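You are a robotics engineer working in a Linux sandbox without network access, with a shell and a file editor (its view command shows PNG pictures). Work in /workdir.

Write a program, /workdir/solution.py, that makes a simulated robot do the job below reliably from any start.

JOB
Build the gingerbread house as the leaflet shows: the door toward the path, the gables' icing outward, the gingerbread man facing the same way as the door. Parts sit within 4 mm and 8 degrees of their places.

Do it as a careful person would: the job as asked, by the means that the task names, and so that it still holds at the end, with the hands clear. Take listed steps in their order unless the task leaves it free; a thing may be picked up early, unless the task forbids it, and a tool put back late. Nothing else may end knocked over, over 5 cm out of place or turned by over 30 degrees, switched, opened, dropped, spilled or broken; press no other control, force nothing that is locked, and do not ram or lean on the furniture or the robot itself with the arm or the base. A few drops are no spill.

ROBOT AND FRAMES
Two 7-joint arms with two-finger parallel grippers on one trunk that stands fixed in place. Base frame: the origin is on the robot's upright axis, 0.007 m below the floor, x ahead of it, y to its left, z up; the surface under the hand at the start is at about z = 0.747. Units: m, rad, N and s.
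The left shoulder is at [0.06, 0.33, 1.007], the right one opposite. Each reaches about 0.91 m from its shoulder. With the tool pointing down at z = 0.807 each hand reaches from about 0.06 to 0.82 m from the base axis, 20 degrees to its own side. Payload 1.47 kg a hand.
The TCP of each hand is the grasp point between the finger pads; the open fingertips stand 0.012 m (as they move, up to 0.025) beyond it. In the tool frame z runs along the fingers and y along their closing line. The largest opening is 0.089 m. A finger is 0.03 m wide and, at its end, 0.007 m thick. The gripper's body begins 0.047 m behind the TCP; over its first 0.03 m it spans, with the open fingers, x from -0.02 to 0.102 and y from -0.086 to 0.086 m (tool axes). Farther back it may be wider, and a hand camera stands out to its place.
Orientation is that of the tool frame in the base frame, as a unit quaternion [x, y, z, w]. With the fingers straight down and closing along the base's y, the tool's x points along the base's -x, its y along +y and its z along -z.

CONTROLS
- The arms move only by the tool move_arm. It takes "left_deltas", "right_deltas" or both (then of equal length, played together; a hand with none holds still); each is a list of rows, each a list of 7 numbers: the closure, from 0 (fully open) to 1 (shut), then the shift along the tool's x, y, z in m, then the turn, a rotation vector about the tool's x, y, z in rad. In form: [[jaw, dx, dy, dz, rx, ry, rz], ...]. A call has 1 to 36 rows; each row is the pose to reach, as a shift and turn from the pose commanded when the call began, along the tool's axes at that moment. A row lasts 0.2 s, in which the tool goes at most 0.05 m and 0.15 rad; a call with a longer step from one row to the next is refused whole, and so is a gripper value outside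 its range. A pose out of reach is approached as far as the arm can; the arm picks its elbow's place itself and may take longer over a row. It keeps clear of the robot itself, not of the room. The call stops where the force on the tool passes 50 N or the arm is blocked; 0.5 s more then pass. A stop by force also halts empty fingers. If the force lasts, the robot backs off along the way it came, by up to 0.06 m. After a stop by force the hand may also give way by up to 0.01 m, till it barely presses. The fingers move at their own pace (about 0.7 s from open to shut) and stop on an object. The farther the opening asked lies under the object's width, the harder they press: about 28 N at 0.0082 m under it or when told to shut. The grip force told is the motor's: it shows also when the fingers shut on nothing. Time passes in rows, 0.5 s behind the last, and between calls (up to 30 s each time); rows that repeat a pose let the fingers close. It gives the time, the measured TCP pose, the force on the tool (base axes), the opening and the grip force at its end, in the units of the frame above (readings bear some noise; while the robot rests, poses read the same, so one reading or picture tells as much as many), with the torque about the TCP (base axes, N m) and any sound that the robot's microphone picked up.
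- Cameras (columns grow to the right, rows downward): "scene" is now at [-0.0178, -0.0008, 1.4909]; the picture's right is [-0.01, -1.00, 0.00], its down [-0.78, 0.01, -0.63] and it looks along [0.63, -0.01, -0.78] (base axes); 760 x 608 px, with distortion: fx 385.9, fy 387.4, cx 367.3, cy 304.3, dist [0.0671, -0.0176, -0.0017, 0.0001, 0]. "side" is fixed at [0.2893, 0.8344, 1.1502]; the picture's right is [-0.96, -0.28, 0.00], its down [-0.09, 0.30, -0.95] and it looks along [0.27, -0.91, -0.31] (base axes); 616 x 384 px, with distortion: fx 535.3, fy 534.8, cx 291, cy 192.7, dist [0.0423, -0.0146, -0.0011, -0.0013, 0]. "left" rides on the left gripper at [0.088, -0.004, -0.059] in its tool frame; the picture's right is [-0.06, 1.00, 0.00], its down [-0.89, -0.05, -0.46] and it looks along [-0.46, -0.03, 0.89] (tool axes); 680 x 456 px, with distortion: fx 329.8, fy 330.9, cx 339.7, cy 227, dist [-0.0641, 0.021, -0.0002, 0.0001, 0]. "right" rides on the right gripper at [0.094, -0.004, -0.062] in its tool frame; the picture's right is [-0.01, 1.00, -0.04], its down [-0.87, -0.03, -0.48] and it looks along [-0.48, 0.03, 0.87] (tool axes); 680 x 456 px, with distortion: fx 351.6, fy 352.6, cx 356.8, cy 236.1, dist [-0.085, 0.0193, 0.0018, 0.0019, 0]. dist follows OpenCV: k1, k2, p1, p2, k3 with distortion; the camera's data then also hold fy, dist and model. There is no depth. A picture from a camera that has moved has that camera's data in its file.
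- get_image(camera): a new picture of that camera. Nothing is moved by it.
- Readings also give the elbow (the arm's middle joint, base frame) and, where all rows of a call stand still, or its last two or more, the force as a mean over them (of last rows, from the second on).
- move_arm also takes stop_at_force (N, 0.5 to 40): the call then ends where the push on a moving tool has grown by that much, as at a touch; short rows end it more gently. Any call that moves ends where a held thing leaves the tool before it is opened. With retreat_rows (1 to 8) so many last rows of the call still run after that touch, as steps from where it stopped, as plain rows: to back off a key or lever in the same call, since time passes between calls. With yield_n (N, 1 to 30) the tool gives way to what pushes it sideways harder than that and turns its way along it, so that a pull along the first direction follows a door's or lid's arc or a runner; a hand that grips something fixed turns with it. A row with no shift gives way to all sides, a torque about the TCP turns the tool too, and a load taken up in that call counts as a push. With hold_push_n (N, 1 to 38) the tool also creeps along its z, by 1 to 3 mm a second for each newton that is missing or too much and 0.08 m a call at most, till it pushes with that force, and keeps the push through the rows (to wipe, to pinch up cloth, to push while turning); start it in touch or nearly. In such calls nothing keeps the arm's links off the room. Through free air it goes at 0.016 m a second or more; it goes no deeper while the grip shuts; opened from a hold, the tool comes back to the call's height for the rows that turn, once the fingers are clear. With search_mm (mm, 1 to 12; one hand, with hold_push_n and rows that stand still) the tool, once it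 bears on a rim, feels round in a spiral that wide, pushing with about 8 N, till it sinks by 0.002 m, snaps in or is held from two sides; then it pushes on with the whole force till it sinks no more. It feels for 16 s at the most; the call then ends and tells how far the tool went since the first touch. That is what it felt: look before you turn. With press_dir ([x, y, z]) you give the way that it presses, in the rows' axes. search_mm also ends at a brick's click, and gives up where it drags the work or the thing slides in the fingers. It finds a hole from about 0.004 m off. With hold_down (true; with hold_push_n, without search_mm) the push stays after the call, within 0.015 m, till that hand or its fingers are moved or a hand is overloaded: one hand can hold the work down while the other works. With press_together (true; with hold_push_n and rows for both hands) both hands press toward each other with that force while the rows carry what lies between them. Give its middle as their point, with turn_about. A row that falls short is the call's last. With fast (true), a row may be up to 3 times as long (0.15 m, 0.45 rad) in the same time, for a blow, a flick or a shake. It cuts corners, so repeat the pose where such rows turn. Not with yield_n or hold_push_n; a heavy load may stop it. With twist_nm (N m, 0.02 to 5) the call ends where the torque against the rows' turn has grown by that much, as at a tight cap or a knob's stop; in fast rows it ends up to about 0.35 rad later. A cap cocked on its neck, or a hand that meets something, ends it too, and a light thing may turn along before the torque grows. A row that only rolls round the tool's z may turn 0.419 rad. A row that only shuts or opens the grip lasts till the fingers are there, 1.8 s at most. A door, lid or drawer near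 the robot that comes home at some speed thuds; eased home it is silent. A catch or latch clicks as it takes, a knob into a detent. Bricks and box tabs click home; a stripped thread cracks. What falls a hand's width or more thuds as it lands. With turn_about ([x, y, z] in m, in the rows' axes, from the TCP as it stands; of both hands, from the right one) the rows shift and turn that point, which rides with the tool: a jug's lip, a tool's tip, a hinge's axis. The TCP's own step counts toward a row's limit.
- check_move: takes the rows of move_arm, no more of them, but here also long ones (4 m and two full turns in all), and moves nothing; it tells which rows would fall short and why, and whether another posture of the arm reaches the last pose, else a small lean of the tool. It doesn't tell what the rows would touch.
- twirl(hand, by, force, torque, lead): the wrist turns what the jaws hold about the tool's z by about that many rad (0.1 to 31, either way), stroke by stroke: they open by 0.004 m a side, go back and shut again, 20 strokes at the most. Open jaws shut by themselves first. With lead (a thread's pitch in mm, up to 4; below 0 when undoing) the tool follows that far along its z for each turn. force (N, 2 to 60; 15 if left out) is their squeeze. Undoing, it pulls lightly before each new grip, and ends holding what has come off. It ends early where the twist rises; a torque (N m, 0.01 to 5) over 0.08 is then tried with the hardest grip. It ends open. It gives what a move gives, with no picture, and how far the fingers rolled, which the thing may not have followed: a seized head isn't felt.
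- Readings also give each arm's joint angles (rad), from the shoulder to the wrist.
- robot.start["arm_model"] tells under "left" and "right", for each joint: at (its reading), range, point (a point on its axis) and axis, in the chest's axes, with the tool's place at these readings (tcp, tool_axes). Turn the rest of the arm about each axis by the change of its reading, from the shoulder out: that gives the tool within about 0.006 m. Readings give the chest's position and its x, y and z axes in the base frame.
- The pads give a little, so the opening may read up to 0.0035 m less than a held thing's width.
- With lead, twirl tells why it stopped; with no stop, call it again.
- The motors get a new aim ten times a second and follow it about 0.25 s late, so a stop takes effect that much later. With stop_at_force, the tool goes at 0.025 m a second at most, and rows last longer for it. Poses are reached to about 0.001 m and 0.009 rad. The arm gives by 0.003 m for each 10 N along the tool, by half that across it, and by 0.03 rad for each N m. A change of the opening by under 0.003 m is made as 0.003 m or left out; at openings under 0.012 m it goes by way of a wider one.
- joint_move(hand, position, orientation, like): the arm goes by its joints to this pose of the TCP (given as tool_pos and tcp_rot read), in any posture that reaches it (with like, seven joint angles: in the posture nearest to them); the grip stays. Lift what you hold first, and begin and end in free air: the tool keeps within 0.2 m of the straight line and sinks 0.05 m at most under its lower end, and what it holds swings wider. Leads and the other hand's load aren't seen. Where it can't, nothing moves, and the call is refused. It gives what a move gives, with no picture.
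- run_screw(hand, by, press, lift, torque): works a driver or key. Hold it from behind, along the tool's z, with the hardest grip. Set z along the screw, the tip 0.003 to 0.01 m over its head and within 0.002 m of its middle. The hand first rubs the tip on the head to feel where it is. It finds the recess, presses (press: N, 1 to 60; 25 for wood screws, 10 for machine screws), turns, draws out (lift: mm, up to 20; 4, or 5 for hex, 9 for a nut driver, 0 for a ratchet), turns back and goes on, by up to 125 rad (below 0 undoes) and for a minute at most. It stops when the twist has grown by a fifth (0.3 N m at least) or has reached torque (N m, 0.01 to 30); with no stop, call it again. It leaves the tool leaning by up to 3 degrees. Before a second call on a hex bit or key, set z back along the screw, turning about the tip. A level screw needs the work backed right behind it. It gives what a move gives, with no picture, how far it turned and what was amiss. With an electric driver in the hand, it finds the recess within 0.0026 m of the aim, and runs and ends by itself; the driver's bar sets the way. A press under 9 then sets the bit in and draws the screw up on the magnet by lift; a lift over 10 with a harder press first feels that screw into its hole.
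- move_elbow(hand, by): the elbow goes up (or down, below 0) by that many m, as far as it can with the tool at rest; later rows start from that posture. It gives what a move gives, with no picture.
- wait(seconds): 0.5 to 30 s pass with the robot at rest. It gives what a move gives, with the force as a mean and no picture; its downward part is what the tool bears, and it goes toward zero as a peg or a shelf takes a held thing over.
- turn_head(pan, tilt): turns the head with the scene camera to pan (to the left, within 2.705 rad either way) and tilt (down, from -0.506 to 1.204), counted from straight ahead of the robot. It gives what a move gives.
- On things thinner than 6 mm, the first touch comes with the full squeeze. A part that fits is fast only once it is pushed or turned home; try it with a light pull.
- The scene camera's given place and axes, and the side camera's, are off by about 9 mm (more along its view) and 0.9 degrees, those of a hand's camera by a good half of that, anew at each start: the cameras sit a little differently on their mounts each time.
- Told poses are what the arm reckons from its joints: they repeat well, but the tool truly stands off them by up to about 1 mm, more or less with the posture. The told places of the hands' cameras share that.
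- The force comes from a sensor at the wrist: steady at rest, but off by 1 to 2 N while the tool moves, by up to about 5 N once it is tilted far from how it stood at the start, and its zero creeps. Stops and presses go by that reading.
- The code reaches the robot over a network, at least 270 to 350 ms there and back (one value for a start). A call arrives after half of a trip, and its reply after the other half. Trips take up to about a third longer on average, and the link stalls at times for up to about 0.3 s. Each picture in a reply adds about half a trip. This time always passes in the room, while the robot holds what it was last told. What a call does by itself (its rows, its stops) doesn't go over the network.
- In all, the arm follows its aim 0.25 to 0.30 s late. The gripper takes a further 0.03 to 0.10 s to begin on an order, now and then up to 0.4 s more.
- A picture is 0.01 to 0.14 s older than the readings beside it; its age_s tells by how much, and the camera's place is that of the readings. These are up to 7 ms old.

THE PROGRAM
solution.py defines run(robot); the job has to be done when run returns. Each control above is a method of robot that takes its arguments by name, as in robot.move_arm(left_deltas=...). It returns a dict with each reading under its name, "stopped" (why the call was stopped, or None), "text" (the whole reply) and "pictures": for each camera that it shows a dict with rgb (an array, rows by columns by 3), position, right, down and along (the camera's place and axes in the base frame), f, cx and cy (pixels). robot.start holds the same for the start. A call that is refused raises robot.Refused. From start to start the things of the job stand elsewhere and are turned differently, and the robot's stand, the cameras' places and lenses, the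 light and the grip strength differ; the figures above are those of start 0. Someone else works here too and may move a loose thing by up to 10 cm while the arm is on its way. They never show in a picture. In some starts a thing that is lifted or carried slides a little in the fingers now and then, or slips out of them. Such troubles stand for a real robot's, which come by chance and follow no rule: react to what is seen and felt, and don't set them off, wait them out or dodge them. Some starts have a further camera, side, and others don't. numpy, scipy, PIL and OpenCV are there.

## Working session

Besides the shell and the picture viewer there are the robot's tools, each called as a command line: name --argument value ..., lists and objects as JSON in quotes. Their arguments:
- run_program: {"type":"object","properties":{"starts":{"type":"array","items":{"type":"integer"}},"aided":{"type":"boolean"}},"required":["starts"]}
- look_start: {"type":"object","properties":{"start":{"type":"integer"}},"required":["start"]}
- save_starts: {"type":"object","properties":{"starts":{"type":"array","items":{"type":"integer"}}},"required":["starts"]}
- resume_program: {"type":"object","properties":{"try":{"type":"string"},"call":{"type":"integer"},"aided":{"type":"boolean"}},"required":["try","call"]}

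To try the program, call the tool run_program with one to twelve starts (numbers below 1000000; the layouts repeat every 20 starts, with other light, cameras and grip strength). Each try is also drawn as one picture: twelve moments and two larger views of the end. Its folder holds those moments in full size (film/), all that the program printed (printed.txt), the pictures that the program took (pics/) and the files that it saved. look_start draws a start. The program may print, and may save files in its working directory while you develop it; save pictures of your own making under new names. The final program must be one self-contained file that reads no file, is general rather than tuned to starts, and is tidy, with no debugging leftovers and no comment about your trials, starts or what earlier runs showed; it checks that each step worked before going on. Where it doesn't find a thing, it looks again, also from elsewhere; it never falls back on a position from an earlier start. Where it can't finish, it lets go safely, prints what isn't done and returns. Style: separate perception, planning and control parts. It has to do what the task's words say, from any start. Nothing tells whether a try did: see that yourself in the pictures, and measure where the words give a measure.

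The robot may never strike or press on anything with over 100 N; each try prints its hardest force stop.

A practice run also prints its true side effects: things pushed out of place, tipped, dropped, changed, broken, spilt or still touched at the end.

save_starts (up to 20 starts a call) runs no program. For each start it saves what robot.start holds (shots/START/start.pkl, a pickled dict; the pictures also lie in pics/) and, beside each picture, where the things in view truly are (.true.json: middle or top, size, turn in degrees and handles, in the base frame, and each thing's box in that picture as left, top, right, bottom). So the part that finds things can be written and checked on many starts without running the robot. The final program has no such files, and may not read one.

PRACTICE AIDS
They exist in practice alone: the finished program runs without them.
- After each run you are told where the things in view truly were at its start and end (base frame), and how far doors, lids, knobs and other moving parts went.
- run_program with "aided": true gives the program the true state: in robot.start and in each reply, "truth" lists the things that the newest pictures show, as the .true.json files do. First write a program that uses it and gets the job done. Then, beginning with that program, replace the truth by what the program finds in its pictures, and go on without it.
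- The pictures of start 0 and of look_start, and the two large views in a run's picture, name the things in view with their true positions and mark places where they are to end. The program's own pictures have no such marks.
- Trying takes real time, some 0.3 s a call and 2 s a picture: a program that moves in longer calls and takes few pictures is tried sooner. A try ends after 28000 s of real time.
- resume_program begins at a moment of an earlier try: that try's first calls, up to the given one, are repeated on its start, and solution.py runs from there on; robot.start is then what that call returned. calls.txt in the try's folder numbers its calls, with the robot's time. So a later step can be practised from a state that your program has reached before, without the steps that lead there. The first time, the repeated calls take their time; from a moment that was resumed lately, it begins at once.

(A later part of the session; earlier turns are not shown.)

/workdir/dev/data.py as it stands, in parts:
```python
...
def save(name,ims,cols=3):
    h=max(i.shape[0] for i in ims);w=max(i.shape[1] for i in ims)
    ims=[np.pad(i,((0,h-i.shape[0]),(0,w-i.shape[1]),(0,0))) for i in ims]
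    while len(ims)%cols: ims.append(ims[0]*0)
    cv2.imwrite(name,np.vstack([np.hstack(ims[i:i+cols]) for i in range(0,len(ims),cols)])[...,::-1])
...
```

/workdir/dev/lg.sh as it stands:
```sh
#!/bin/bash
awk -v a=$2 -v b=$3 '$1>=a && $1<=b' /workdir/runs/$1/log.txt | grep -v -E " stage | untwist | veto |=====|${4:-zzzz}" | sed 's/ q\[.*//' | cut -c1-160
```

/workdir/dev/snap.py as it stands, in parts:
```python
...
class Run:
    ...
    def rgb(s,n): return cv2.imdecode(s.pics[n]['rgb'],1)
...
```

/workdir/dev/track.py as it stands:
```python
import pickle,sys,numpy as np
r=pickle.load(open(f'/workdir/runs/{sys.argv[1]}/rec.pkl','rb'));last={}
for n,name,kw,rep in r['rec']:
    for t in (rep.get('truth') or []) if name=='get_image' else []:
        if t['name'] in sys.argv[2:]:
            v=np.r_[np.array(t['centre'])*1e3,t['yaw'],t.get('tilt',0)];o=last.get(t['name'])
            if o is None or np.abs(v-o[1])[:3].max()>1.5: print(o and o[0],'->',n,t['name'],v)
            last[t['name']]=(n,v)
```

View /tmp/a.png

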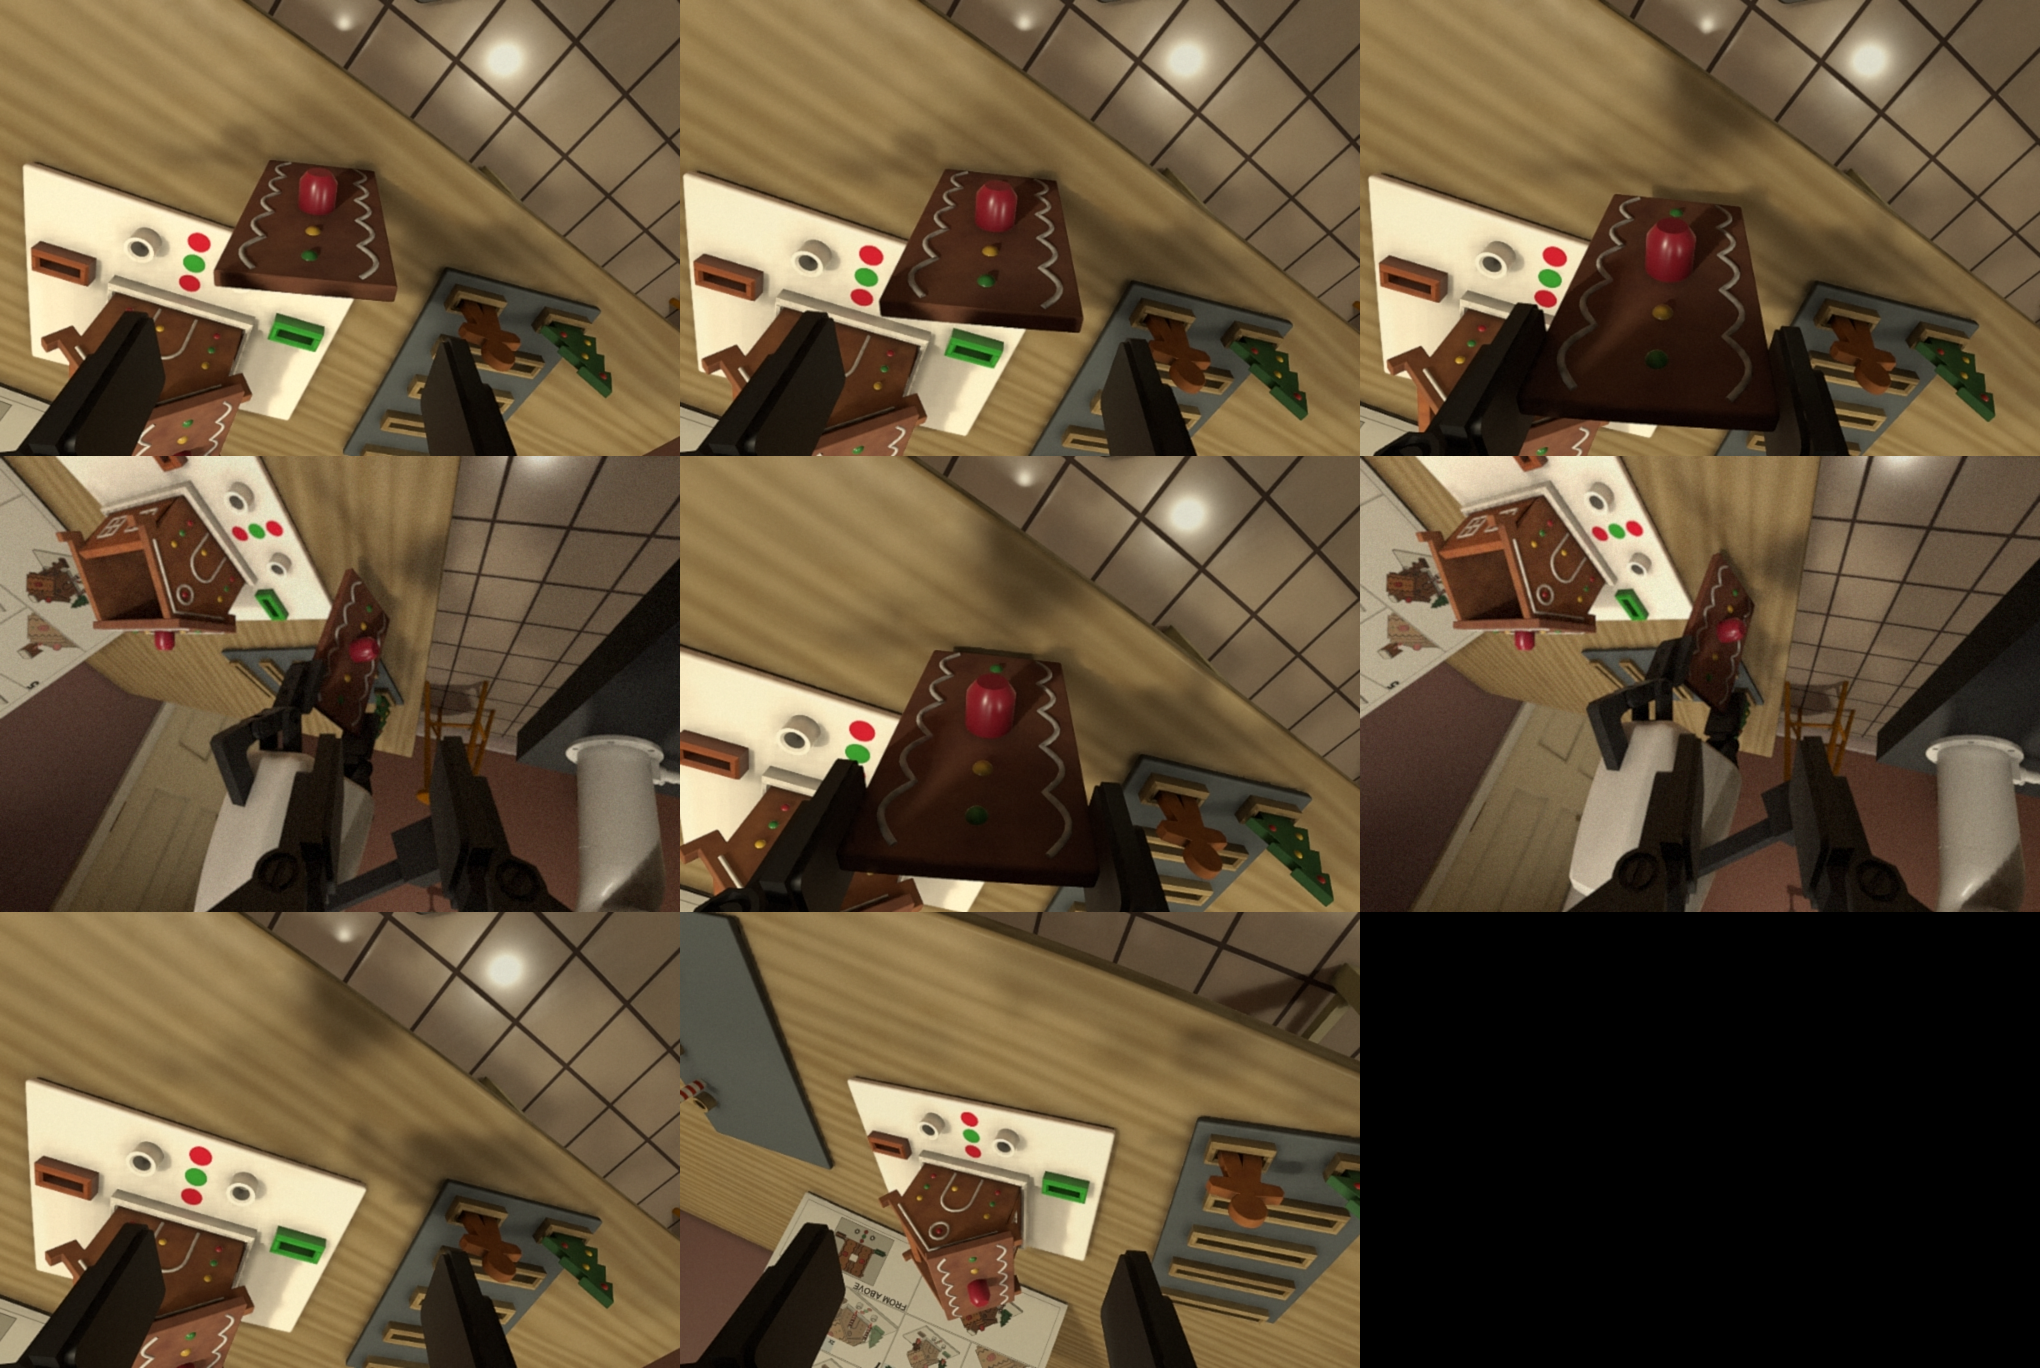

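```bash
cd /workdir; dev/lg.sh 032_start45 600 715 'gable|wall|fixture|roof|anchor|base'; dev/lg.sh 032_start50 495 565 'gable|wall|fixture|base|roof'; cd dev; python3 track.py 032_start45 'gingerbread chimney' 'house base' | tail -8;  python3 - <<'E'
from snap import *
r=Run('032_start45');ns=[n for n in sorted(r.pics) if 640<n<689];print(ns);a=[r.rgb(n) for n in ns[:-8][-4:]+ns[-8::4]]
r=Run('032_start50');ns=[n for n in sorted(r.pics) if 511<n<539];save('/tmp/a.png',a+[r.rgb(n) for n in ns[1::3]],3)
E
```

```text
601 1271 carry ok [443.5 -78.4 840.2]
605 1276 hand 2 0.94 [ 0.4 -0.1 0.6][ 0. -0.3 0.4] T-me [0.1 0.1 0.5] tilt 0/0.1
609 1282 hand 2 0.85 [ 0. -0. 0.][ 0.1 -0. 0. ] T-me [-0.5 0.5 0.2] tilt 0/0.0
612 1286 hand 2 1.01 [ 0. -0. 0.1][-0. -0. 0.2] T-me [-0.2 0. -0.2] tilt 0/0.1
614 1294 lower 0.2 err [0.1 0. 0.2][ 0. -0.2 0.2]
622 1306 refit gingerbread man 2 0.94 [ 0.3 -0. 0. ][ 0.1 0.1 -0.3] T-me [ 0. -0.2 0.7] tilt 0/0.1
622 1306 icing False 4.6 [4.6, 0.0]
626 1320 plan left tree w8 pen0.1 cost 0.6 tilt 30>30 from [282.9 199. 781.8] 16s
630 1326 refit tree 1 1.56 [-0. -0.8 0. ][0.2 0. 0.2] T-me [-0.1 -0.4 1.2] tilt 0/0.1
632 1329 refit tree 1 1.35 [ 0.1 -0.3 0. ][ 0. -0. 0.1] T-me [-0.1 -0.1 1.2] tilt 0/0.1
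634 1334 close True 0.008 12.8
638 1348 carry ok [401.3 139.2 832.3]
642 1353 hand 2 1.25 [1.4 0. 0.1][-0. -0.5 -0.2] T-me [-1.2 0.3 0.8] tilt 0/0.6
646 1358 hand 2 1.26 [ 0. -0. -0.][0. 0. 0.] T-me [-1.2 -0.1 0.8] tilt 0/0.2
649 1363 hand 2 1.28 [-0.1 0. 0. ][0.1 0. 0.1] T-me [-1.6 -0.3 0.6] tilt 0/0.3
651 1370 lower -0.7 err [ 0.6 -0.5 -0.8][ 0.1 -0.2 0.3]
663 1396 refit tree 2 1.28 [-3. -0.6 -0.7][ 0.6 1.8 -1.2] T-me [ 2.5 -0.5 1.5] tilt 0/1.9
689 1439 refit chimney 8 0.51 [0.2 0.2 0.1][0.5 0.1 0.3] T-me [0.3 1.3 1. ] tilt 0/0.6
689 1439 refit gingerbread man 8 0.84 [-0.4 -0.2 -0.6][-0. -0.1 0.3] T-me [0.5 0.2 1.3] tilt 0/0.0
689 1439 refit tree 8 0.88 [ 2.6 0.8 -0.3][ 0.3 -1. 0.2] T-me [-0.7 -0.8 1.8] tilt 0/1.2
689 1439 scan [427.9 116.4 737. ] 8 lost ['chimney']
715 1510 refit gingerbread man 8 0.82 [0.3 0.2 0. ][-0.3 0.1 -0.2] T-me [0.4 0.5 1.3] tilt 0/0.3
715 1510 refit tree 8 0.89 [-0. -0. 0.2][-0.1 0. 0.9] T-me [-1. -1.4 1.7] tilt 0/1.1
715 1510 scan [350. 0. 737.] 8 lost []
500 1049 plan right chimney w32 pen0.0 cost 0.7 tilt 15>15 from [ 573.2 -412.8 772.9] 4s
504 1057 refit chimney 1 0.96 [ 0.4 -0.4 0. ][0.1 0. 0.4] T-me [0.7 0.1 1.1] tilt 0/1.0
506 1060 refit chimney 1 0.97 [ 0.1 -0. -0. ][ 0.1 -0. 0.1] T-me [0.7 0.1 1.1] tilt 0/1.0
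508 1065 close True 0.0319 14.0
511 1072 !! stopped in row 7 (right hand): the held thing left the tool; the commanded pose is now the measured one []
511 1072 TROUBLE the part slipped out of the fingers
538 1109 refit peppermint stick 8 0.89 [0.2 0.6 0.5][ 0.2 -0. -0. ] T-me [ 1.1 -0.6 1.2] tilt 0/0.1
538 1109 refit peppermint stick 8 0.04 [ 0. -0.3 0.1][-0.1 0. 0. ] T-me [68.3 23.9 2. ] tilt 0/0.7
538 1109 scan [ 586.2 -351. 745.2] 8 lost ['peppermint stick']
538 1109 found chimney [ 615.7 -387. 765.9] up [-0.01, -1.0, -0.0] 0.74 0.74 0.00
None -> 9 house base [480.  36. 749. -80.   0.]
None -> 9 gingerbread chimney [ 285. -335.  753. -175.   89.]
323 -> 327 house base [478.  36. 749. -80.   0.]
333 -> 337 house base [476.  35. 749. -79.   0.]
450 -> 459 gingerbread chimney [505.  40. 909. -79.   1.]
460 -> 463 gingerbread chimney [505.  40. 889. -79.   0.]
464 -> 469 gingerbread chimney [506.  41. 873. -79.   0.]
897 -> 902 gingerbread chimney [512.  13. 870. -82.  45.]
[641, 642, 645, 646, 648, 649, 654, 663, 667, 670, 673, 676, 679, 682, 686]
```

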